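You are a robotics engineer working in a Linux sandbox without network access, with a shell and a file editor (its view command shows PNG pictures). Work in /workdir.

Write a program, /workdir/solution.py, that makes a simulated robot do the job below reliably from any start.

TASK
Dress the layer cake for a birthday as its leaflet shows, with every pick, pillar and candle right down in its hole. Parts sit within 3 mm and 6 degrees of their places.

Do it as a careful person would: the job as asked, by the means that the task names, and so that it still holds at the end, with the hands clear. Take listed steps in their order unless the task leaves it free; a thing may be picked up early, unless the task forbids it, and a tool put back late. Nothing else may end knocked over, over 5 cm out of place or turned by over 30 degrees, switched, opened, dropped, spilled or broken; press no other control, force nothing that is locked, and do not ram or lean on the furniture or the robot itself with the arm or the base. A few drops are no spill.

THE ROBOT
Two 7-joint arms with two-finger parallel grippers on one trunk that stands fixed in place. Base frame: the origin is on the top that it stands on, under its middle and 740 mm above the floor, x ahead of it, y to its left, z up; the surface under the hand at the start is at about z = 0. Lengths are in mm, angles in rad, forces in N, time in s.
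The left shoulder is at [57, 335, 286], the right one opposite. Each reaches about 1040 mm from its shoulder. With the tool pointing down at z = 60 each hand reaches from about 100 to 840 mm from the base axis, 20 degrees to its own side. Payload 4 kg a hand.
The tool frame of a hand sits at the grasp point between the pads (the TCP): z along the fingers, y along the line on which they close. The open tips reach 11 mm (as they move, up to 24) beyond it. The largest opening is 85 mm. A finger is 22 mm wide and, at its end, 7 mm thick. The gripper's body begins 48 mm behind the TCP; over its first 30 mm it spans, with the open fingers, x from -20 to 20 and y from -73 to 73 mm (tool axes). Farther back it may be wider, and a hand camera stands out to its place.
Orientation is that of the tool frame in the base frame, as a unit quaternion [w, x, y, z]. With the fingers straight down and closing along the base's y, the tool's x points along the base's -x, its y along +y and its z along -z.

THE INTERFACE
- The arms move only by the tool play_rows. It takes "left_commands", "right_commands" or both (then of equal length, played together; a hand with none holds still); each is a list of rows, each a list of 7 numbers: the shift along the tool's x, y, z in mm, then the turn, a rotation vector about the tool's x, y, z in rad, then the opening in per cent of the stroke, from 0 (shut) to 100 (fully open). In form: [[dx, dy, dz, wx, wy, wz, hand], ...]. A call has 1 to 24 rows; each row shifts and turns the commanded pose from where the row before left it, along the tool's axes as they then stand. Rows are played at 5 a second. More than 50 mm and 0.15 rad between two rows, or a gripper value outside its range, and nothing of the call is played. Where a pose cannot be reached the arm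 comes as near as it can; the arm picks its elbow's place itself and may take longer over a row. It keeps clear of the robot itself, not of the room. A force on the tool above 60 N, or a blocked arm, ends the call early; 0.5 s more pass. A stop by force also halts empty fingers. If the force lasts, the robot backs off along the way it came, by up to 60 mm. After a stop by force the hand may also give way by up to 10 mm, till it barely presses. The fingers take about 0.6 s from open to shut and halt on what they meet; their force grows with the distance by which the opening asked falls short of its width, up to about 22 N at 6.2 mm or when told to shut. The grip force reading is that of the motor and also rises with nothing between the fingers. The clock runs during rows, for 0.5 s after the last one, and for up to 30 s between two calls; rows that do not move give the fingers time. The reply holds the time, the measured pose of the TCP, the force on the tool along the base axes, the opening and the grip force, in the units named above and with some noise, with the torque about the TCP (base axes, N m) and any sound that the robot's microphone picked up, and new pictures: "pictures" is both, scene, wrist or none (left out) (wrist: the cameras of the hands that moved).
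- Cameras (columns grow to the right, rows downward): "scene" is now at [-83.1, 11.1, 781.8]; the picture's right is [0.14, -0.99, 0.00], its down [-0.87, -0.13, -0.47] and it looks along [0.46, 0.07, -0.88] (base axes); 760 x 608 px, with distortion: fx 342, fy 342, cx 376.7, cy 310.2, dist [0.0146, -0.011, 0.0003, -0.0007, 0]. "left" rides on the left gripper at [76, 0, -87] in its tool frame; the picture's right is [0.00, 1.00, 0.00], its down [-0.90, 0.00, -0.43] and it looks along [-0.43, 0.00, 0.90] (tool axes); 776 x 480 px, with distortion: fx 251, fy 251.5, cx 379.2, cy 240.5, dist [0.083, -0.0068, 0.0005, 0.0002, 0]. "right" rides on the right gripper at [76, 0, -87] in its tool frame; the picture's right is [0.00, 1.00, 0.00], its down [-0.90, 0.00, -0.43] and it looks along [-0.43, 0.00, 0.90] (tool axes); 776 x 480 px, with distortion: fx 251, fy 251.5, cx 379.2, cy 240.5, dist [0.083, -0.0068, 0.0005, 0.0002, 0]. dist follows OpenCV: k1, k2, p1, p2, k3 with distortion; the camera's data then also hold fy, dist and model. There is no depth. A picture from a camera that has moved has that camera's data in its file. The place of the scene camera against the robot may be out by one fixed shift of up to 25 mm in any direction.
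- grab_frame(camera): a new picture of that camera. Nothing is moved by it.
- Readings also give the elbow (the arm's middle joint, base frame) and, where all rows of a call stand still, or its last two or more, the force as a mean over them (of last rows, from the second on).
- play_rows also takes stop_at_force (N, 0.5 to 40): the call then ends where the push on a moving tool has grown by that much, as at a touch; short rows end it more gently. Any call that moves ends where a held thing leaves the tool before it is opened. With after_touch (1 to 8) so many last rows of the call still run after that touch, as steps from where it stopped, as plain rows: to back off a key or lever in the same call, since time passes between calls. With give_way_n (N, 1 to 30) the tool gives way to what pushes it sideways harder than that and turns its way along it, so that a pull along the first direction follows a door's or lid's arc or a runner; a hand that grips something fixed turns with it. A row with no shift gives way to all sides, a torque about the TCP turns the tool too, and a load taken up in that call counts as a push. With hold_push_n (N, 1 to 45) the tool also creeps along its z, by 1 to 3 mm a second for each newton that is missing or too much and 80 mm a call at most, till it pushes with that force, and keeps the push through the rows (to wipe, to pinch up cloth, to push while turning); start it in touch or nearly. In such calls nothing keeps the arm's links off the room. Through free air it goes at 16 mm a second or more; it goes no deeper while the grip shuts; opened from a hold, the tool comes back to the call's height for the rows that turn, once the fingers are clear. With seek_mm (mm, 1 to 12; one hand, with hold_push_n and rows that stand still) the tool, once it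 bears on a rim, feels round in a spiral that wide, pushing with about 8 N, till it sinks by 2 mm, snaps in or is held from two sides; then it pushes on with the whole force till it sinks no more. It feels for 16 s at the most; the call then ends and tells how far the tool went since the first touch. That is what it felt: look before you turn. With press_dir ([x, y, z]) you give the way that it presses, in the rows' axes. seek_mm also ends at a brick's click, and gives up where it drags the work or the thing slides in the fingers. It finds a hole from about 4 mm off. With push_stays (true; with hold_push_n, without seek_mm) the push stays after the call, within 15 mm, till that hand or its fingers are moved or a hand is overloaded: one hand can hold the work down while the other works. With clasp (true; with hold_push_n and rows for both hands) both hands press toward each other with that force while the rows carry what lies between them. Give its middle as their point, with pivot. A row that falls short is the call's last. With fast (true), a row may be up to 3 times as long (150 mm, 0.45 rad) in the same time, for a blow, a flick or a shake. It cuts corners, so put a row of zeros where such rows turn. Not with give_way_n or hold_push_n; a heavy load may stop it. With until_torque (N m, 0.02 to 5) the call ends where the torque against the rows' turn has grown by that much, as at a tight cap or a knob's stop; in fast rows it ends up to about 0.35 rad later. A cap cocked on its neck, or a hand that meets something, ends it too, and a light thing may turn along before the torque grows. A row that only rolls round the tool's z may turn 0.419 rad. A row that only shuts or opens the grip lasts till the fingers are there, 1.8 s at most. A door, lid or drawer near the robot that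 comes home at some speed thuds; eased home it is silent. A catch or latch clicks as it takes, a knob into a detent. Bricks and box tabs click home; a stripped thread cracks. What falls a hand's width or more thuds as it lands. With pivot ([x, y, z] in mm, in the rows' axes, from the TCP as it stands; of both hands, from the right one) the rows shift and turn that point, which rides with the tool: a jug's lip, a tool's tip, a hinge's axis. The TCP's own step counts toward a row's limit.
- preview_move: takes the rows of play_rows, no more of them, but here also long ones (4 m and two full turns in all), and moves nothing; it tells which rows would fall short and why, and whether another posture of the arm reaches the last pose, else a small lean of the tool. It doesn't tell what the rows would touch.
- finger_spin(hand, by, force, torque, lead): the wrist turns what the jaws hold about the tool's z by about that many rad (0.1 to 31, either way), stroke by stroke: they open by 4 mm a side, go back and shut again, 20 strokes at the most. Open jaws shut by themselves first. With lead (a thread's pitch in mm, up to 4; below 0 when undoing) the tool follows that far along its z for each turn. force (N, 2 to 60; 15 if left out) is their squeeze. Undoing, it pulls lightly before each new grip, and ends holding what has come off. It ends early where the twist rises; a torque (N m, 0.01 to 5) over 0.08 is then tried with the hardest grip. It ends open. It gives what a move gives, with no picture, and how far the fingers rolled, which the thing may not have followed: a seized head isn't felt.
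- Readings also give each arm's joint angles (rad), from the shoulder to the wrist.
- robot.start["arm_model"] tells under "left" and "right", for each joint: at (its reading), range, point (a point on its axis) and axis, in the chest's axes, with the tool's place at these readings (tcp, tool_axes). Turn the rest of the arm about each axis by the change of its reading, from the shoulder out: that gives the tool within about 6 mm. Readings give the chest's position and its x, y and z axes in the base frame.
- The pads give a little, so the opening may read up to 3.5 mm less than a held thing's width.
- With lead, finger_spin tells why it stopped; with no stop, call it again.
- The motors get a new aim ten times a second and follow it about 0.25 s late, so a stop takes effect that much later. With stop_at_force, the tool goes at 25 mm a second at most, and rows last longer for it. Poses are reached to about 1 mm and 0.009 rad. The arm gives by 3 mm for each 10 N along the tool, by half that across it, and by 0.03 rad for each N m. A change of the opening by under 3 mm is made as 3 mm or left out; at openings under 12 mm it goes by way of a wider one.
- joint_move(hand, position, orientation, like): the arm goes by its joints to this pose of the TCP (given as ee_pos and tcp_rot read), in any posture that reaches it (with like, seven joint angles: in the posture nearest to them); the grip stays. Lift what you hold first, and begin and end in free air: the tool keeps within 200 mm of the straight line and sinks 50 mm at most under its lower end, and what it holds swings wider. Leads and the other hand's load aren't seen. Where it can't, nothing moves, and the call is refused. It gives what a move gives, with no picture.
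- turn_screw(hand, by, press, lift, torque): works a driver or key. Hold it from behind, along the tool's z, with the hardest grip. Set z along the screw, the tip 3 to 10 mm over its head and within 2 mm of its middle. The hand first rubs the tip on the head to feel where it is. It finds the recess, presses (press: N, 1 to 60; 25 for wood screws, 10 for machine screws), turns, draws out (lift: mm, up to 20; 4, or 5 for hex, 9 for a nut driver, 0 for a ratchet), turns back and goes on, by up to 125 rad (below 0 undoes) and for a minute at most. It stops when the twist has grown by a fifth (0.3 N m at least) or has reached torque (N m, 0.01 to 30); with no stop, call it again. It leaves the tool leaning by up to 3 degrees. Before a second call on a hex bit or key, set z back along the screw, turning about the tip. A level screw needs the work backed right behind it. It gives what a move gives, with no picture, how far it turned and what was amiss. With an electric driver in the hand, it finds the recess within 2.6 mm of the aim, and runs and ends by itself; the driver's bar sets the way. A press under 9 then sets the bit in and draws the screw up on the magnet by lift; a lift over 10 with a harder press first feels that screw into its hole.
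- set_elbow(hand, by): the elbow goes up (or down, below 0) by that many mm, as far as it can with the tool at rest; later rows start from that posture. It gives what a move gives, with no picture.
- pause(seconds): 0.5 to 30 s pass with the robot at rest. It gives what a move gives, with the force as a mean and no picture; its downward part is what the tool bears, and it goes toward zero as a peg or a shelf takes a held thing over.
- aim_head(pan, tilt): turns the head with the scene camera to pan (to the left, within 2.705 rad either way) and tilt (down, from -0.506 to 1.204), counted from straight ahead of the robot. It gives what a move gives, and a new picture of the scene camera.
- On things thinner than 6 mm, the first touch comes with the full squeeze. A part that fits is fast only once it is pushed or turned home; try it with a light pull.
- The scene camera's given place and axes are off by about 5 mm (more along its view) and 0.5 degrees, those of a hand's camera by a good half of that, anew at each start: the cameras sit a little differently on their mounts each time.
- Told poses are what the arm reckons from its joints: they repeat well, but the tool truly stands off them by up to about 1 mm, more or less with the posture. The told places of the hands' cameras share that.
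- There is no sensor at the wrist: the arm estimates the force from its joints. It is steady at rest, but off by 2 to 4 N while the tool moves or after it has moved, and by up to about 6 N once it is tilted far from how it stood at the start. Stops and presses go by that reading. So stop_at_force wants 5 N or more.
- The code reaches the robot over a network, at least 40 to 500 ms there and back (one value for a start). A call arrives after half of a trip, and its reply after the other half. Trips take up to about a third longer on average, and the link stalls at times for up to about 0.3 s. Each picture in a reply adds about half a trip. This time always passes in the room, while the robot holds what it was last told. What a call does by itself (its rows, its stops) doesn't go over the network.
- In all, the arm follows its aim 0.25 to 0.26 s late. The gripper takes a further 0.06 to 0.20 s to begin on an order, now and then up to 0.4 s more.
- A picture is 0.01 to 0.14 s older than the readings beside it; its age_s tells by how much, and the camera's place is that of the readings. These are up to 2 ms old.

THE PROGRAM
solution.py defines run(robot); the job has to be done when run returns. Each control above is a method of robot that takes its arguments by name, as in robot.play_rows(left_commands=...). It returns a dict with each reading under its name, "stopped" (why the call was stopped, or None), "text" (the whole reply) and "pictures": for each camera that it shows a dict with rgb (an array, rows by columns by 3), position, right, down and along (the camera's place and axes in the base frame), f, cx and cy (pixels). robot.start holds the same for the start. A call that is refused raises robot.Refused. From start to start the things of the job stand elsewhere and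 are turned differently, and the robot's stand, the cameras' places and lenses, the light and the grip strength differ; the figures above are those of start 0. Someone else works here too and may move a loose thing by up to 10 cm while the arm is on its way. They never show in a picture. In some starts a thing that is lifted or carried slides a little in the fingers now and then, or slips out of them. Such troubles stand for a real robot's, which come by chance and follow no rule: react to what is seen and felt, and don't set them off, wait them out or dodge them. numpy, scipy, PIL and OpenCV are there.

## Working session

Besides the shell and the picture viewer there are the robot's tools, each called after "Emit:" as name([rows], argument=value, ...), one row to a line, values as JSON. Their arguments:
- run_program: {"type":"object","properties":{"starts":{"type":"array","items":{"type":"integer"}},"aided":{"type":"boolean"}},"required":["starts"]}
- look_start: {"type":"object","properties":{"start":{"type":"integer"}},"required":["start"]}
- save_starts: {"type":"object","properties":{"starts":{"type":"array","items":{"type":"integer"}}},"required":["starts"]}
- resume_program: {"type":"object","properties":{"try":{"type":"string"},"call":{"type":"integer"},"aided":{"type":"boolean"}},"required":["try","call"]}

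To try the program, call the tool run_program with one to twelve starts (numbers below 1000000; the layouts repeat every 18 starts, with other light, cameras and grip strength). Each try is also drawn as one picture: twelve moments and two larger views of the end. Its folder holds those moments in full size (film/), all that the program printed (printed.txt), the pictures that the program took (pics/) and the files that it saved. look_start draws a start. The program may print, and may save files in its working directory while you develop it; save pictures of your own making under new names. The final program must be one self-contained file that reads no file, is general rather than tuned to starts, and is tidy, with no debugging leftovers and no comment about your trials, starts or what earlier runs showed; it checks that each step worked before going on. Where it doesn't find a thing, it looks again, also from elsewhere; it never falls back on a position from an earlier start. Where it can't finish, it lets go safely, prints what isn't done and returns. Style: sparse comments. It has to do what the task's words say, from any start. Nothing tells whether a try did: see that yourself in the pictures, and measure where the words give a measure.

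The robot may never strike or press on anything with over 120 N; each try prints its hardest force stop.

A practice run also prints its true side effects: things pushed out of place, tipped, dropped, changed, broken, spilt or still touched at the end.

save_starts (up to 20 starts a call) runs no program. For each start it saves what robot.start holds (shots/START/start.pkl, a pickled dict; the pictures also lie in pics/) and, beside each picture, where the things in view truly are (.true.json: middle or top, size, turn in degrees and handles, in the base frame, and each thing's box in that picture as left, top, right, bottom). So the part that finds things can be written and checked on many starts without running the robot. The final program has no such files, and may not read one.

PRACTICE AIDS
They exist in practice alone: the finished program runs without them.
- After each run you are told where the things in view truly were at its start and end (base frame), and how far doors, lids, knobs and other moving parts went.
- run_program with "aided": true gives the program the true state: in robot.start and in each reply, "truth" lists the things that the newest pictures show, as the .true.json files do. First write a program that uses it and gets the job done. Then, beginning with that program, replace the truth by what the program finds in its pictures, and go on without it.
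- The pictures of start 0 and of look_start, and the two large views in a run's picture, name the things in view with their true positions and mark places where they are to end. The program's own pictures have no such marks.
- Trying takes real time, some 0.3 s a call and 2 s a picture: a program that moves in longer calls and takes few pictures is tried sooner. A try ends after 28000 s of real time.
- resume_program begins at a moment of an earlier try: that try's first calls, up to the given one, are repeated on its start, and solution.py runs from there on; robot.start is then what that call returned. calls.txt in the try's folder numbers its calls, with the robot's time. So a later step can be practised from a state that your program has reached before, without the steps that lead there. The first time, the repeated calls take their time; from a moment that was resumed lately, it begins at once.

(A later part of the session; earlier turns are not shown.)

View /workdir/v/a.png

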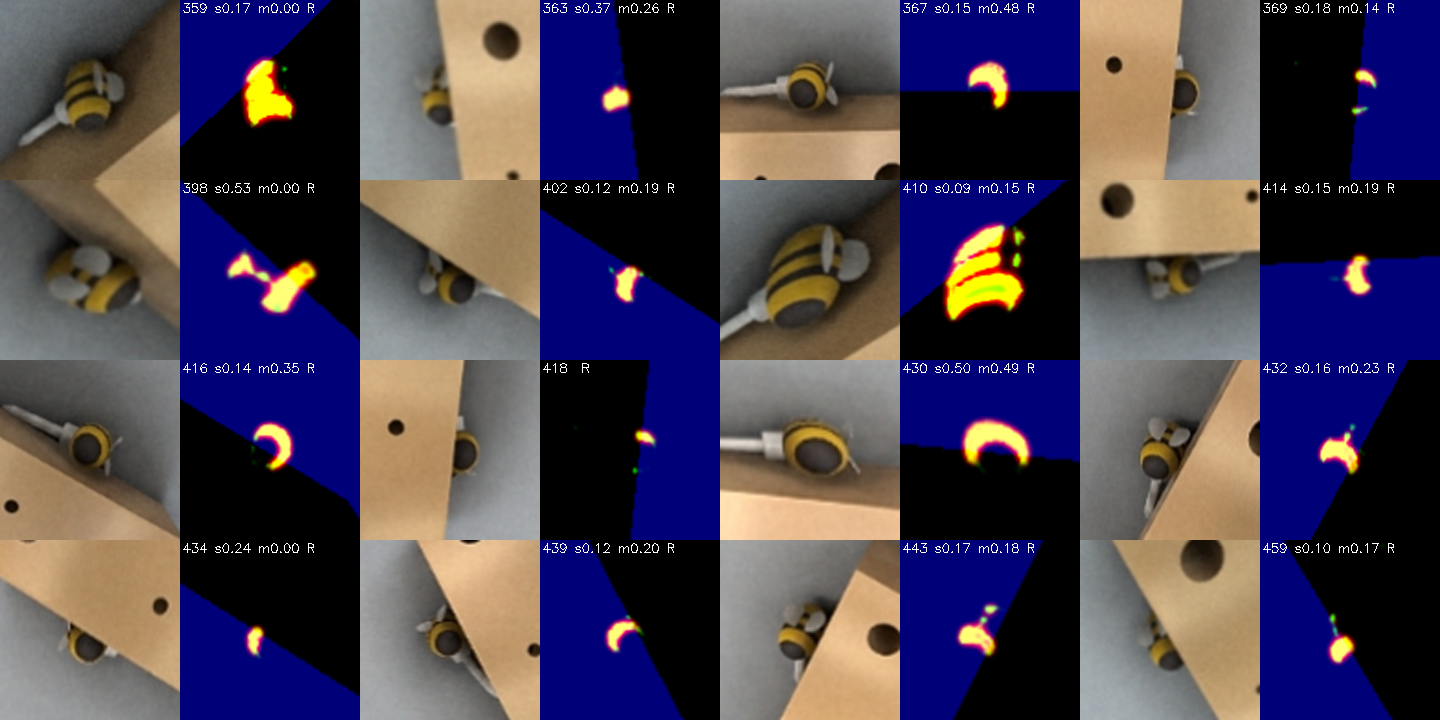

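```bash
cd /workdir && wc -l src/*.py && cat src/c_things.py src/d_view.py
```

```text
   116 src/a_math.py
   135 src/b_kin.py
   180 src/c_things.py
   461 src/d_view.py
   285 src/e_arm.py
   212 src/f_plan.py
   391 src/g_survey.py
   418 src/h_job.py
  2198 total
# ---------------------------------------------------------------- the things

class Solid:
    """A box, or a cylinder about its z, that the hands must keep clear of."""

    def __init__(self, pose, half, is_round=False):
        self.pose, self.half, self.is_round = pose, np.array(half, float), is_round
        rim = (lathe((-half[2], half[0]), (half[2], half[0])) if is_round
               else grid(*[np.linspace(-size, size, int(np.clip(size / 25, 2, 9))) for size in half]))
        self.skin = apply(pose, rim)

    def distance(self, points, pose):
        pose = pose @ self.pose
        x, y, z = np.abs(pose[:3, :3].T @ (points - pose[:3, 3]).T)
        if self.is_round:
            x, y = np.sqrt(x * x + y * y), -1e3
        x, y, z = x - self.half[0], y - self.half[1], z - self.half[2]
        outside = np.sqrt(np.maximum(x, 0) ** 2 + np.maximum(y, 0) ** 2 + np.maximum(z, 0) ** 2)
        return outside + np.minimum(np.maximum(np.maximum(x, y), z), 0)


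def block(low, high, pose=np.eye(4)):
    return Solid(pose @ shift(np.add(low, high) / 2), np.subtract(high, low) / 2)


def rod(low, high, radius, pose=np.eye(4)):
    return Solid(pose @ shift(Z * (low + high) / 2), (radius, radius, (high - low) / 2), True)


def ring(z, radius, sides=24, centre=(0, 0, 0), phase=0.0):
    return heading(phase + np.arange(sides) * 2 * np.pi / sides) * radius + Z * z + centre


def lathe(*profile, sides=24):
    return np.vstack([ring(z, radius, sides) for z, radius in profile])


def corners(low, high):
    return stack(*combos(*zip(low, high)))


def grid(xs, ys, zs):
    return stack(*combos(xs, ys, zs))


class Kind:
    """A sort of thing, in its own frame.

    hulls are the convex pieces of its outline and marks are flat, anticlockwise outlines on it, each
    with its colour; dots are points with the colour that shows there and the weight of that."""

    def __init__(self, name, solids, hulls=(), marks=(), dots=(), symmetry=0):
        self.name, self.solids, self.hulls, self.marks, self.dots = name, solids, hulls, marks, dots
        self.symmetry = symmetry
        points = np.vstack([solid.skin for solid in solids])
        self.bounds = block(points.min(0), points.max(0))
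        self.centre, self.radius = self.bounds.pose[:3, 3], norm(self.bounds.half)
        skin = np.vstack([points for points, _ in hulls]) if hulls else points
        skin = skin[np.unique(np.round(skin / 6), axis=0, return_index=True)[1]]
        self.balls = np.c_[skin, np.ones(len(skin))]


def rack(x, y, z):
    edge = np.vstack([grid((-1, 1), np.linspace(-1, 1, 7), 0), grid(np.linspace(-1, 1, 7), (-1, 1), 0)])
    return Kind("rack", [block((-x, -y, 0), (x, y, z))], [(corners((-x, -y, 0), (x, y, z)), "tan")],
                dots=[(edge * [x - 5, y - 5, 0] + Z * level, "tan", 0.5) for level in (5, z)]
                + [(edge * [x + 12, y + 12, 0] + Z * z, "tan", -0.5)], symmetry=2)


CAKE_TOP, PLATE_TOP, HEX_TOP, BIG_RACK_TOP, SMALL_RACK_TOP = 78.0, 13.5, 36.0, 41.2, 26.0
BEE_HOLES = ring(CAKE_TOP, 92, 6, phase=np.pi / 6)
PILLAR_HOLES = ring(CAKE_TOP, 46, 3)
CELLS = ring(PLATE_TOP, 41, 3)
CREAM = [(4.2, 7.5), (14, 18.7), (23.2, 27.8)]
BEE_BODY = shift(39 * Z) @ turn("y", np.pi / 2)
FACE = turn("y", rad(33.6))

CAKE = Kind("cake", [rod(0, CAKE_TOP, 110), rod(0, 4, 125)], [(lathe((4, 110), (CAKE_TOP, 110), sides=72), "tan")],
            [(ring(0, 6.4, centre=c), "white") for c in BEE_HOLES]
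            + [(ring(0, 10.4, centre=c), "white") for c in PILLAR_HOLES],
            [(lathe((CAKE_TOP, 20), (CAKE_TOP, 70), (CAKE_TOP, 104), (15, 104)), "tan", 1),
             (ring(CAKE_TOP, 122), "tan", -0.4), (np.vstack([PILLAR_HOLES, BEE_HOLES]), "tan", -0.4)], symmetry=3)
CAKE_SHAPE = Kind("cake", CAKE.solids, CAKE.hulls)
BEE = Kind("bee", [rod(0, 26, 2), rod(26, 32, 4.5), rod(-14, 14, 8, BEE_BODY), block((-5, -8, 45), (5, 8, 50))],
           [(lathe((0, 0.8), (4.5, 2), (26, 2)), "white"), (lathe((26, 4.5), (31, 4.5)), "white"),
            (apply(BEE_BODY, lathe(*[(14 * np.cos(a), 8 * np.sin(a) ** 0.6) for a in rad(np.arange(10, 171, 20))])), "bee"),
            (lathe((46, 7.5), (50, 7.5), sides=12), None)],
           dots=[(apply(BEE_BODY, lathe((-9, 4), (0, 5), (9, 4), sides=4)), "bee", 1),
                 (grid(0, 0, np.arange(3, 30, 2.5)), "white", 1)], symmetry=2)
STANDING_BEE_DOTS = [(grid((-8, 8), (-3, 3), 41), "golden", 1), (grid((-2, 2), (-4, 4), 48), "white", 1)]
HOLDER = Kind("holder", [rod(0, 18, 2), rod(18, 33, 8.3)],
              [(lathe((0, 0.8), (4, 2), (18, 2)), "white"), (lathe((18, 6.5), (21, 7.5), (30, 7.5)), "white"),
               (lathe((30, 7.5), (33, 9)), "white")], [(ring(33, 4.4), "dark")],
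              [(lathe((20.5, 5), (26, 5), (31, 6), sides=6), "white", 1.2), (grid(0, 0, np.arange(3, 18, 2)), "white", 0.8),
               (grid(0, 0, (-10, -6, 42, 46)), "white", -0.8)])
PILLAR = Kind("pillar", [rod(0, 35, 6), rod(35, 41, 11), rod(41, 81, 8), rod(81, 86, 11)],
              [(lathe((0, 3), (7, 6), (35, 6)), "white"), (lathe((35, 11), (39.5, 11), (42, 8)), "white"),
               (lathe((42, 8), (79, 8)), "white"), (lathe((79, 8), (83, 11), (86, 11)), "white")],
              [(ring(86, 4.7), "dark")],
              [(lathe((4, 1), (14, 3), (25, 3), (37.5, 8), (50, 5.5), (62, 5.5), (74, 5.5), (84, 8), sides=6), "white", 2)])
CANDLE = Kind("candle", [rod(0, 59, 4)], [(lathe((0, 3), (2, 4), (51, 4), (55.3, 1.4)), "blue")],
              dots=[(lathe(*[(z, 2) for z in range(2, 51, 6)], sides=3), "blue", 2)])
HIVE = Kind("hive", [rod(0, 34, 16.4)],
            [(lathe((0, 16.4), (10, 16.4), (17, 15.6), (24, 13.1), (29.3, 9.5), (32.7, 5.1), (34, 1)), "orange")],
            dots=[(lathe((3, 14), (17, 13.5), (29, 8), sides=8), "orange", 2)])
HEXAGON = Kind("hexagon cake", [block((-14.5, -25, 0), (14.5, 25, HEX_TOP), turn("z", a)) for a in rad([0, 60, 120])],
               [(lathe((0, 28.7), (34.8, 28.7), (HEX_TOP, 27.5), sides=6), "tan")],
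               [(ring(HEX_TOP, 2.6), "dark")] + [(apply(side, grid(24.85, (-14, 14), layer)[[0, 2, 3, 1]]), "white")
                                                 for side in turn("z", rad(np.arange(30, 360, 60))) for layer in CREAM],
               [(lathe((4, 25), (HEX_TOP, 25), sides=6), "tan", 1), (ring(HEX_TOP, 32, 6, phase=np.pi / 6), "tan", -0.5)],
               symmetry=6)
SQUEEZED_HEXAGON = Kind(HEXAGON.name, HEXAGON.solids, *[[(points * [1, 0.9, 1], *rest) for points, *rest in part]
                                                        for part in (HEXAGON.hulls, HEXAGON.marks, HEXAGON.dots)])
PLATE = Kind("plate", [rod(0, 18, 77), rod(18, 73, 6)],
             [(lathe((9.5, 77), (PLATE_TOP, 77), sides=60), "orange"), (lathe((PLATE_TOP, 6), (73, 6)), None)],
             [(ring(1.5, 31.4, 6, c), "line") for c in CELLS],
             [(lathe((PLATE_TOP, 72), (PLATE_TOP, 40)), "orange", 1), (ring(PLATE_TOP, 86), "orange", -0.5),
              (np.vstack([ring(1.5, 27.2, 6, c, np.pi / 6) for c in CELLS]), "line", 1)], symmetry=3)
BIG_RACK, SMALL_RACK = rack(70, 75, BIG_RACK_TOP), rack(40, 70, SMALL_RACK_TOP)
WALL = [block((190, -3000, 0), (1000, 3000, 2000)), block((160, -3000, 110), (1000, 3000, 2000))]
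WORK_PLACE = Kind("work place", [block((12, 12, -10), (810, 1140, 10))])
NEXT_PLACE = Kind("next work place", [block((-400, 1230, 0), (900, 3000, 280))])
LEAFLET = Kind("leaflet", [block((0, -220, 0), (200, 220, 308), FACE), *WALL],
               [(apply(FACE, corners((0, -210, 0), (0, 210, 297))), "paper")],
               dots=[(apply(FACE, grid(0, (-195, -160, -30, 0, 30, 160, 195), (14, 50, 90))), "paper", 1),
                     (grid(-16, np.linspace(-200, 200, 9), 0), "table", 0.6),
                     (apply(FACE, grid(0, (-228, 228), (14, 50, 90))), "table", 0.6)], symmetry=1)
TRUNK = Kind("trunk", [rod(0, 45, 50), block((-92, -30, 40), (77, 30, 122)),
                       block((-32, -18, 0), (32, 18, 550), shift((-17, 0, 115)) @ turn("y", rad(-15)))]
             + [rod(*size, shift((60, 330 * side, 0))) for side in (-1, 1) for size in ((0, 240, 54), (240, 335, 72))])
HEAD = Kind("head", [block((-240, -110, 630), (-20, 110, 870))])


class Thing:
    """level is the height of what a loose thing rests on, and merit tells how sure its pose is."""

    def __init__(self, kind, pose):
        self.kind, self.pose = kind, pose
        self.placed, self.failures = False, 0
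        self.level, self.merit = None, 0
        self.views, self.riders = [], []

    @property
    def centre(self):
        return self.pose[:3, :3] @ self.kind.centre + self.pose[:3, 3]

    @property
    def spot(self):
        """The middle of the patch by which it is spotted."""
        return apply(self.pose, SPOTTING[self.kind][2] * Z[None])[0]

    def move_to(self, pose):
        """Takes the things that are mounted on it along."""
        for rider in self.riders:
            rider.move_to(pose @ inv(self.pose) @ rider.pose)
        self.pose = pose


def distance(points, things, radii=0.0, far=60.0):
    """How far balls are from the nearest of the things, up to far."""
    flat = points.reshape(-1, 3)
    radii = np.broadcast_to(radii, points.shape[:-1]).ravel()
    gaps, squares = np.full(len(flat), far), np.einsum("ij,ij->i", flat, flat)
    for thing in things:
        centre = thing.centre
        near = np.flatnonzero(squares - flat @ (2 * centre) + centre @ centre < (thing.kind.radius + far + radii) ** 2)
        if len(near):
            gap = np.min([solid.distance(flat[near], thing.pose) for solid in thing.kind.solids], 0)
            gaps[near] = np.minimum(gaps[near], gap - radii[near])
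    return gaps.reshape(points.shape[:-1])


def room(balls, things, far=60.0):
    return distance(balls[..., :3], things, balls[..., 3], far).min(-1)


def height(balls):
    return (balls[..., 2] - balls[..., 3]).min(-1)


# ---------------------------------------------------------------- pictures

def ramp(value, low, high):
    return np.clip((value - low) / (high - low), 0, 1)


def chroma(rgb):
    logs = np.log(rgb + 12)
    return logs[..., 0] - logs[..., 1], logs[..., 1] - logs[..., 2]


def lookup(image, pixels):
    flat = pixels.reshape(-1, 2).astype(np.float32)
    padded = np.resize(flat, (len(flat) // 1000 + 1, 1000, 2))
    values = cv2.remap(image, padded, None, cv2.INTER_LINEAR, borderMode=cv2.BORDER_REPLICATE)
    return values.reshape((-1,) + image.shape[2:])[:len(flat)].reshape(pixels.shape[:-1] + image.shape[2:])


class Camera:
    """What has been learnt about a camera: how it sits on its mount, and its colour cast."""

    def __init__(self, name):
        self.name, self.mount, self.gain = name, np.eye(4), None
        self.doubt = 15.0 if name == "scene" else 3.0


class View:
    def __init__(self, camera, picture, arms):
        self.camera, self.raw = camera, picture["rgb"]
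        self.told = frame(np.array(picture["position"], float), picture["along"], np.array(picture["right"], float))
        self.focal = np.array([picture["f"], picture.get("fy", picture["f"])])
        self.middle = np.array([picture["cx"], picture["cy"]])
        self.lens = np.array(picture.get("dist", np.zeros(5)), float)
        self.size = np.array(self.raw.shape[1::-1])
        self.tools = {arm.name: arm.pose for arm in arms}
        self.robot = np.vstack([np.vstack([place_balls(arm.pose, hand_balls(round(arm.width))),
                                           limb_balls(arm.q, arm.side)]) for arm in arms])
        self.robot = self.robot[norm(self.robot[:, :3] - self.eye) > self.robot[:, 3] + 6]
        if camera.gain is None:
            camera.gain = self.grey_balance()

    @property
    def pose(self):
        return self.told @ self.camera.mount

    @property
    def eye(self):
        return self.pose[:3, 3]

    def local(self, points):
        pose = self.pose
        return (points - pose[:3, 3]) @ pose[:3, :3]

    def project(self, points):
        return self.pixels(self.local(points))

    def pixels(self, local):
        depth = np.maximum(local[..., 2], 1.0)
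        x, y = local[..., 0] / depth, local[..., 1] / depth
        k1, k2, p1, p2, k3 = self.lens
        square = np.minimum(x * x + y * y, 6)
        radial = 1 + square * (k1 + square * (k2 + square * k3))
        return stack(x * radial + 2 * p1 * x * y + p2 * (square + 2 * x * x),
                     y * radial + 2 * p2 * x * y + p1 * (square + 2 * y * y)) * self.focal + self.middle

    def scale(self, points):
        """Pixels to the mm."""
        return self.focal[0] / norm(points - self.eye)

    def frames(self, pixels):
        return (np.abs(pixels - self.size / 2) < self.size / 2 - 5).all(-1)

    def shows(self, points, things):
        """Which points are in the picture with neither the robot nor one of the things in front."""
        ray, far = unit(points - self.eye), norm(points - self.eye)
        centres = self.robot[:, :3] - self.eye
        along = np.clip(ray @ centres.T, 0, far[:, None] - 3)
        miss = (centres ** 2).sum(1) - 2 * along * (ray @ centres.T) + along ** 2
        seen = self.frames(self.project(points)) & (miss > (self.robot[:, 3] + 0.5) ** 2).all(1)
        back = np.minimum(2.5 + np.geomspace(2, 420, 26) - 2, far[seen, None] - 130).clip(2.5)
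        probes = points[seen, None] - ray[seen, None] * back[..., None]
        seen[seen] = (distance(probes, things, far=1.0) > 0).all(1)
        return seen

    def grey_balance(self):
        """Gains that make the table's top grey; it is what most of the picture shows around the robot."""
        pixels = self.project(stack(*combos(np.arange(0, 520, 8), np.arange(-500, 500, 8)), 0))
        colours = lookup(cv2.blur(self.raw, (3, 3)), pixels[self.frames(pixels)]).astype(float)
        colours = colours[colours.max(1) > 60]
        hues = stack(*chroma(colours))
        crowd = (norm(hues[::20, None] - hues) < 0.025).sum(1) * (norm(hues[::20]) < 0.28)
        grey = colours[norm(hues - hues[::20][crowd.argmax()]) < 0.04].mean(0)
        return (grey.mean() / grey).astype(np.float32)

    @property
    @functools.lru_cache(maxsize=6)
    def rgb(self):
        return cv2.GaussianBlur(self.raw * self.camera.gain, (0, 0), 0.7)

    def colour(self, name):
        """How much each pixel has a colour, from 0 to 1."""
        return self.colours[name] / np.float32(255)

    def colours(self):
        red, yellow = chroma(self.rgb)
        green, blue = self.rgb[..., 1], self.rgb[..., 2]
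        scale = self.focal[0] / max(self.eye[2], 150)

        def bump(image, operation, size):
            kernel = np.ones((int(size * scale) | 1,) * 2, np.uint8)
            return cv2.morphologyEx(np.log(image + 12), operation, kernel)

        grey = ramp(yellow, 0.22, 0.15) * ramp(red, 0.28, 0.18) * ramp(red, -0.2, -0.1)
< truncated lines 305-376 >
...+ 0.2 * steps)) - view.project(apply(pose, points))
    return points, unit(along[:, ::-1] * [1, -1]), colours[seen]


def find_edges(view, pixels, normals, colours, span):
    """How far along its normal each point's edge lies, in pixels, and how clear it is, from 0 to 1."""
    offsets = np.arange(-span - 2, span + 2.1, 0.5)
    profile = lookup(view.rgb, pixels[:, None] + normals[:, None] * offsets[:, None])
    own = (profile * np.array(list(CONTRAST.values()))[colours, None]).sum(-1)
    response = np.maximum(own[:, 2:-4] - own[:, 4:-2], 0.3 * norm(profile[:, 2:-4] - profile[:, 4:-2]))
    lines = colours == RIM_COLOURS.index("line")
    response[lines] = (own[:, 3:-3] - (own[:, :-6] + own[:, 6:]) / 2)[lines].clip(0)
    offsets, rows = offsets[3:-3], np.arange(len(pixels))
    before, here, after = response[:, :-2], response[:, 1:-1], response[:, 2:]
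    peaks = np.where((here >= before) & (here > after), here, 0)
    best = (np.sqrt(peaks) * np.exp(-(offsets[1:-1] / span) ** 2)).argmax(1)
    before, here, after = before[rows, best], here[rows, best], after[rows, best]
    offset = offsets[best + 1] + 0.25 * ((after - before) / np.maximum(2 * here - before - after, 1e-3)).clip(-1, 1)
    strength = (peaks[rows, best] / (0.035 * (profile.mean((1, 2)) + 25))) ** 2
    return offset, strength / (1 + strength)


def fit(kind, pose, views, things, doubt, carriers=None, exact=1, spans=(5, 4, 3, 2, 1.2, 0.8)):
    """Moves a pose till the outline lies on the edges in the views.

    doubt holds how far each of the pose's shifts and turns may be off. With carriers, one for each view,
    the pose counts from these. The first views, as many as exact says, count as true; the others may slip.
    Returns the pose, the share of the outline that is matched, and how many points that rests on."""
    middle = shift(kind.centre)
    prior = pose @ middle
    carriers = carriers or [np.eye(4)] * len(views)
    slips = np.zeros((len(views), 3))
    slip_doubt = np.repeat([0.1 if i < exact else view.camera.doubt for i, view in enumerate(views)], 3)
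    stiffness = np.diag(1 / np.concatenate([doubt, slip_doubt]) ** 2)
    axes = np.kron(np.eye(2), pose[:3, :3])
    stiffness[:6, :6] = axes.T @ stiffness[:6, :6] @ axes
    matched = count = 0
    for span in spans:
        square = stiffness.copy()
        force = -stiffness @ np.concatenate([untwist(inv(prior) @ pose @ middle), slips.ravel()])
        matched = count = 0
        for i, view in enumerate(views):
            world = shift(slips[i]) @ carriers[i] @ pose
            points, normals, colours = outline(kind, world, view, things)
            if len(points) < 6:
                continue
            places = apply(world, points)
            pixels = view.project(places)
            scale = view.scale(places.mean(0))
            reach = max(span * scale, 1.5)
            offset, clear = find_edges(view, pixels, normals, colours, reach)
            slope = np.einsum("knp,np->nk", view.project(places + 0.1 * np.eye(3)[:, None]) - pixels, normals) / 0.1
            own = slope @ world[:3, :3]
            jacobian = np.zeros((len(points), len(square)))
            jacobian[:, :3], jacobian[:, 3:6] = own, np.cross(points - kind.centre, own)
            jacobian[:, 6 + 3 * i:9 + 3 * i] = slope
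            weight = clear / (1 + (offset / (0.4 * reach)) ** 2) / (0.5 + 0.3 * reach) ** 2
            square += jacobian.T @ (jacobian * weight[:, None])
            force += jacobian.T @ (weight * offset)
            matched += (clear * np.exp(-(offset / (0.7 + 0.35 * scale)) ** 2)).sum()
            count += len(points)
        step = np.linalg.solve(square, force)
        pose = pose @ middle @ twist(step[:6]) @ inv(middle)
        slips += step[6:].reshape(-1, 3)
    return pose, matched / max(count, 1), count


def fit_nearby(kind, pose, views, things, doubt, axis):
    """Fits from a pose and, since edges that lie close may mislead that, from places beside it across an axis."""
    starts = apply(frame(np.zeros(3), axis, views[0].pose[:3, 0]), ring(0, 3, 6))
    fits = [fit(kind, pose, views, things, doubt)]
    fits += [fit(kind, shift(start) @ pose, views, things, doubt, spans=(3, 2, 1.2, 0.8)) for start in starts]
    return fits[np.argmax([match * count / (count + 10) - 0.012 * norm((found - pose)[:3, 3]) - 0.05 * (i > 0)
                           for i, (found, match, count) in enumerate(fits)])]


def standing(doubt, turning=0.3):
    return np.array([doubt, doubt, 0.05, 0.001, 0.001, turning])


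def loose(doubt, turning):
    return np.array([doubt] * 3 + [turning] * 3)


def dots_of(kind, pose):
    """A bee that stands shows its wings, while its spike is hidden or in the shade."""
    return STANDING_BEE_DOTS if kind is BEE and pose[2, 2] > 0.9 else kind.dots


def agreement(kind, pose, view, things):
    """How well the colours in a view speak for a pose, from -1 to 1, and the share that it shows."""
    vote = shown = 0
    for points, colour, weight in dots_of(kind, pose):
        points = apply(pose, points)
        seen = view.shows(points, things)
        vote += weight * (seen * (2 * lookup(view.colour(colour), view.project(points)) - 1)).mean()
        shown += abs(weight) * seen.mean()
    return vote / (shown + 0.05), shown / sum(abs(weight) for _, _, weight in dots_of(kind, pose))


class Evidence:
    """What some views tell about the places that the known things above a level leave free."""

    def __init__(self, views, things, level=0):
        self.views, self.free = views, [view.cover([thing for thing in things if thing.centre[2] > level]) for view in views]

    def sharpness(self, points):
        """For each view, the pixels to the mm with which it shows each point."""
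        sharp = []
        for view, free in zip(self.views, self.free):
            local = view.local(points)
            steep = ramp(unit(view.eye - points)[..., 2], 0.3, 0.75)
            sharp.append(lookup(free, view.pixels(local)) * view.scale(points) * steep * (local[..., 2] > 20))
        return np.array(sharp)

    def vote(self, dots, poses, most=99):
        """How well the colours speak for each of the poses."""
        middles = poses[:, :3, 3]
        weights = self.sharpness(np.vstack([apply(poses[::len(poses) // 20 + 1], d[0]).reshape(-1, 3) for d in dots])).mean(1)
        total, trust = np.zeros(len(middles)), 1e-6
        for i in np.argsort(-weights)[:most]:
            view = self.views[i]
            for points, colour, weight in dots:
                signed = (2 * view.colour(colour) - 1) * self.free[i]
                total += weights[i] * weight * lookup(signed, view.project(apply(poses, points))).mean(1)
            trust += weights[i]
        return total / trust / sum(abs(d[2]) for d in dots)

    def share(self, colour, level, floor):
        """A map of how much of a colour shows at some height over a floor."""
        points = floor.points * [1, 1, 0] + level * Z
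        weights = self.sharpness(points) ** 2
        total = sum(w * lookup(view.colour(colour), view.project(points)) for w, view in zip(weights, self.views))
        return floor.picture(total / (weights.sum(0) + 0.02))

    def spots(self, colour, radius, level, floor):
        """The middles and strengths of the patches of a colour, best first."""
        share = cv2.GaussianBlur(self.share(colour, level, floor), (0, 0), 0.6 * radius / floor.step)
        peaks = (share == ndimage.maximum_filter(share, int(2 * radius / floor.step) + 1))[floor.inside]
        share = share[floor.inside]
        peaks = np.flatnonzero(peaks & (share > 0.13))
        return [(floor.points[i] * [1, 1, 0] + level * Z, share[i]) for i in peaks[np.argsort(-share[peaks])]]


class Floor:
    """A grid over a level surface on which things may lie."""
    step = 3.0

    def __init__(self, level, holds):
        cells = stack(*np.meshgrid(np.arange(-260, 760, self.step), np.arange(-720, 720, self.step)), level)
        self.level, self.inside = level, holds(cells)
        self.points = cells[self.inside]

    def picture(self, values):
        image = np.zeros(self.inside.shape, np.float32)
        image[self.inside] = values
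        return image


# For each kind: the colour, radius and own place of the patch by which it is spotted, how far off that may be,
# and the ways in which it can rest, the usual ones first: tilt, roll and the height of the patch.
SPOTTING = {
    PLATE: ("orange", 70, PLATE_TOP, 21, [(0, 0, PLATE_TOP)]),
    BIG_RACK: ("tan", 65, BIG_RACK_TOP, 36, [(0, 0, BIG_RACK_TOP)]),
    SMALL_RACK: ("tan", 42, SMALL_RACK_TOP, 36, [(0, 0, SMALL_RACK_TOP)]),
    HEXAGON: ("tan", 24, HEX_TOP, 12, [(0, 0, HEX_TOP)]),
    HIVE: ("orange", 14, 18, 6, [(0, 0, 18), (95, 0, 15.3)]),
    BEE: ("bee", 9, 39, 6, [(90, 90, 8), (79, 90, 8.5), (135, 90, 8), (180, 0, 8), (70, 0, 14.3), (90, 0, 14), (0, 0, 11)]),
    PILLAR: ("white", 10, 55, 30, [(91.4, 0, 10.6)]),
    HOLDER: ("white", 7, 25, 6, [(90, 0, 7.6), (180, 0, 8)]),
    CANDLE: ("blue", 6, 25, 18, [(90, 0, 4)]),
}


def resting_poses(kind, level):
    """For each way in which a thing can rest on a surface, its poses with its spotted patch above the origin."""
    _, _, spot, _, rests = SPOTTING[kind]
    for tilt, roll, up in rests:
        period = 360 if tilt % 180 else 360 / (kind.symmetry or 360)
        lying = shift((level + up) * Z) @ turn("y", rad(tilt)) @ turn("z", rad(roll)) @ shift(-spot * Z)
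        if lying[2, 3] > -2:
            yield turn("z", rad(np.arange(0, period, min(15, 350 / kind.radius)))) @ lying


def merit_of(match, vote, count):
    """How sure a pose is by its outline and its colours; colour alone is not enough."""
    return min((match + vote) / 2, 1.3 * match) * count / (count + 15)


def identify(kind, place, level, evidence, things, guesses=()):
    """The merit and the best pose of a kind of thing at a spotted patch."""
    def judge(pose, doubt, rarity):
        pose, match, count = fit(kind, pose, views, things, doubt)
        return merit_of(match, evidence.vote(dots_of(kind, pose), pose[None], 3)[0], count) - rarity, pose

    _, radius, spot, window, rests = SPOTTING[kind]
    sharp = evidence.sharpness(place * [1, 1, 0] + ring(level + min(radius, spot), radius, 8)).mean(1)
    views = [evidence.views[i] for i in np.argsort(-sharp)[:4] if sharp[i] > 0.4 * sharp.max()]
    steps = np.linspace(-window, window, min(2 * window // 3 + 1, 13))
    shifts = shift(grid(steps, steps, 0) + place * [1, 1, 0])[:, None]
    groups = [(shifts @ turns).reshape(-1, 4, 4) for turns in resting_poses(kind, level)]
    poses, ways = np.concatenate(groups), np.repeat(np.arange(len(groups)), [len(group) for group in groups])
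    votes = np.concatenate([evidence.vote(dots_of(kind, group[0]), group, 3) for group in groups]) - 0.02 * ways
    found = [(0, None)] + [judge(pose, standing(4), -0.03) for pose in guesses]
    for _ in range(2 + len(rests)):
        best = votes.argmax()
        if votes[best] > 0.05:
            found.append(judge(poses[best], standing(4), 0.008 * ways[best]))
        votes[(ways == ways[best]) & (norm(poses[:, :3, 2] - poses[best, :3, 2]) < 0.5)] = -1
    found.sort(key=lambda pair: -pair[0])
    if kind in (BEE, HOLDER, PILLAR, CANDLE) and found[0][0] < 0.6:
        found += [judge(pose, np.array([4, 4, 2, 0.3, 0.3, 0.3]), 0.08) for _, pose in found[:3] if pose is not None]
    return max(found, key=lambda pair: pair[0])


def find_ring(view, centre, radius):
    """The pixel at the middle of the white ring round a hole near centre, or None."""
    steps = np.arange(-66, 67) / 3
    across = stack(*np.meshgrid(steps, steps), 0)
    patch = lookup(view.rgb, view.project(centre + across)) @ np.float32([-0.3, 0, 1])
    trim = 66 - int(3 * radius + 6)
    far = norm(across[trim:-trim, trim:-trim])
    match = cv2.matchTemplate(patch, ((far < radius) & (far > radius - 3.3)).astype(np.float32), cv2.TM_CCOEFF_NORMED)
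    _, quality, _, corner = cv2.minMaxLoc(match)
    centre = centre + np.append(np.subtract(corner, trim) / 3, 0)
    spokes = ring(0, 1, 48)
    for span in (2.5, 1.5):
        radii = radius + np.linspace(-span, span, 31)
        blue = lookup(view.rgb, view.project(centre + spokes[:, None] * radii[:, None]))[..., 2]
        fall = np.maximum(-np.gradient(blue, axis=1), 0) ** 3 + 1e-9
        edge = fall @ radii / fall.sum(1)
        circle = least_squares(lambda c: spokes[:, :2] @ c[:2] + c[2] - edge, [0, 0, radius], loss="soft_l1", f_scale=0.1)
        centre, radius = centre + np.append(circle.x[:2], 0), circle.x[2]
    return view.project(centre) if quality > 0.5 and np.abs(circle.fun).mean() < 0.25 else None


def rings_in(view, cake):
    """Pairs of a hole's place on the cake and the pixel where it shows."""
    pairs = []
    for holes, radius in ((PILLAR_HOLES, 10.4), (BEE_HOLES, 6.4)):
        for hole, centre in zip(holes, apply(cake, holes)):
            if unit(view.eye - centre)[2] > 0.55 and view.shows(centre + ring(0, radius + 3, 8), []).all():
                pixel = find_ring(view, centre, radius)
                if pixel is not None:
                    pairs.append((hole, pixel))
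    return pairs


def calibrate(views, cake, mount_doubt, cake_doubt):
    """Finds how the cameras of some views sit, and returns the cake's pose. Each view may slip a little."""
    cameras = list(dict.fromkeys(view.camera for view in views))
    for _ in range(2):
        sights = [(view, *map(np.array, zip(*pairs))) for view in views if (pairs := rings_in(view, cake))]
        for camera in cameras:
            if sum(len(holes) for view, holes, _ in sights if view.camera is camera) < 3 * len(views) / len(cameras):
                raise Trouble(f"the {camera.name} camera does not show the cake's holes")
        doubt = np.concatenate([cake_doubt] + [mount_doubt] * len(cameras) + [loose(0.5, 0.001)] * len(sights))

        def misfit(change):
            steps, errors = twist(change.reshape(-1, 6)), []
            for (view, holes, pixels), slip in zip(sights, steps[-len(sights):]):
                view.camera.mount = steps[1 + cameras.index(view.camera)] @ slip
                errors.append((view.project(apply(cake @ steps[0], holes)) - pixels).ravel() / 0.25)
            return np.concatenate(errors + [change / doubt])

        best = least_squares(misfit, np.zeros(len(doubt)), x_scale=doubt, loss="soft_l1", max_nfev=30)
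        moved, *mounts = twist(best.x.reshape(-1, 6))
        for camera, mount in zip(cameras, mounts):
            camera.mount = mount
        note("  calibrated", len(sights), "px %.1f" % np.percentile(np.abs(best.fun[:-len(doubt)]), 85), "slip %.1f" % np.abs(best.fun[-6 * len(sights):]).max(), best.nfev)  #dev
        if np.percentile(np.abs(best.fun[:-len(doubt)]), 85) > 5 or np.abs(best.fun[-6 * len(sights):]).max() > 12:
            raise Trouble("the pictures of the cake don't agree")
        cake = cake @ moved
    return cake
```

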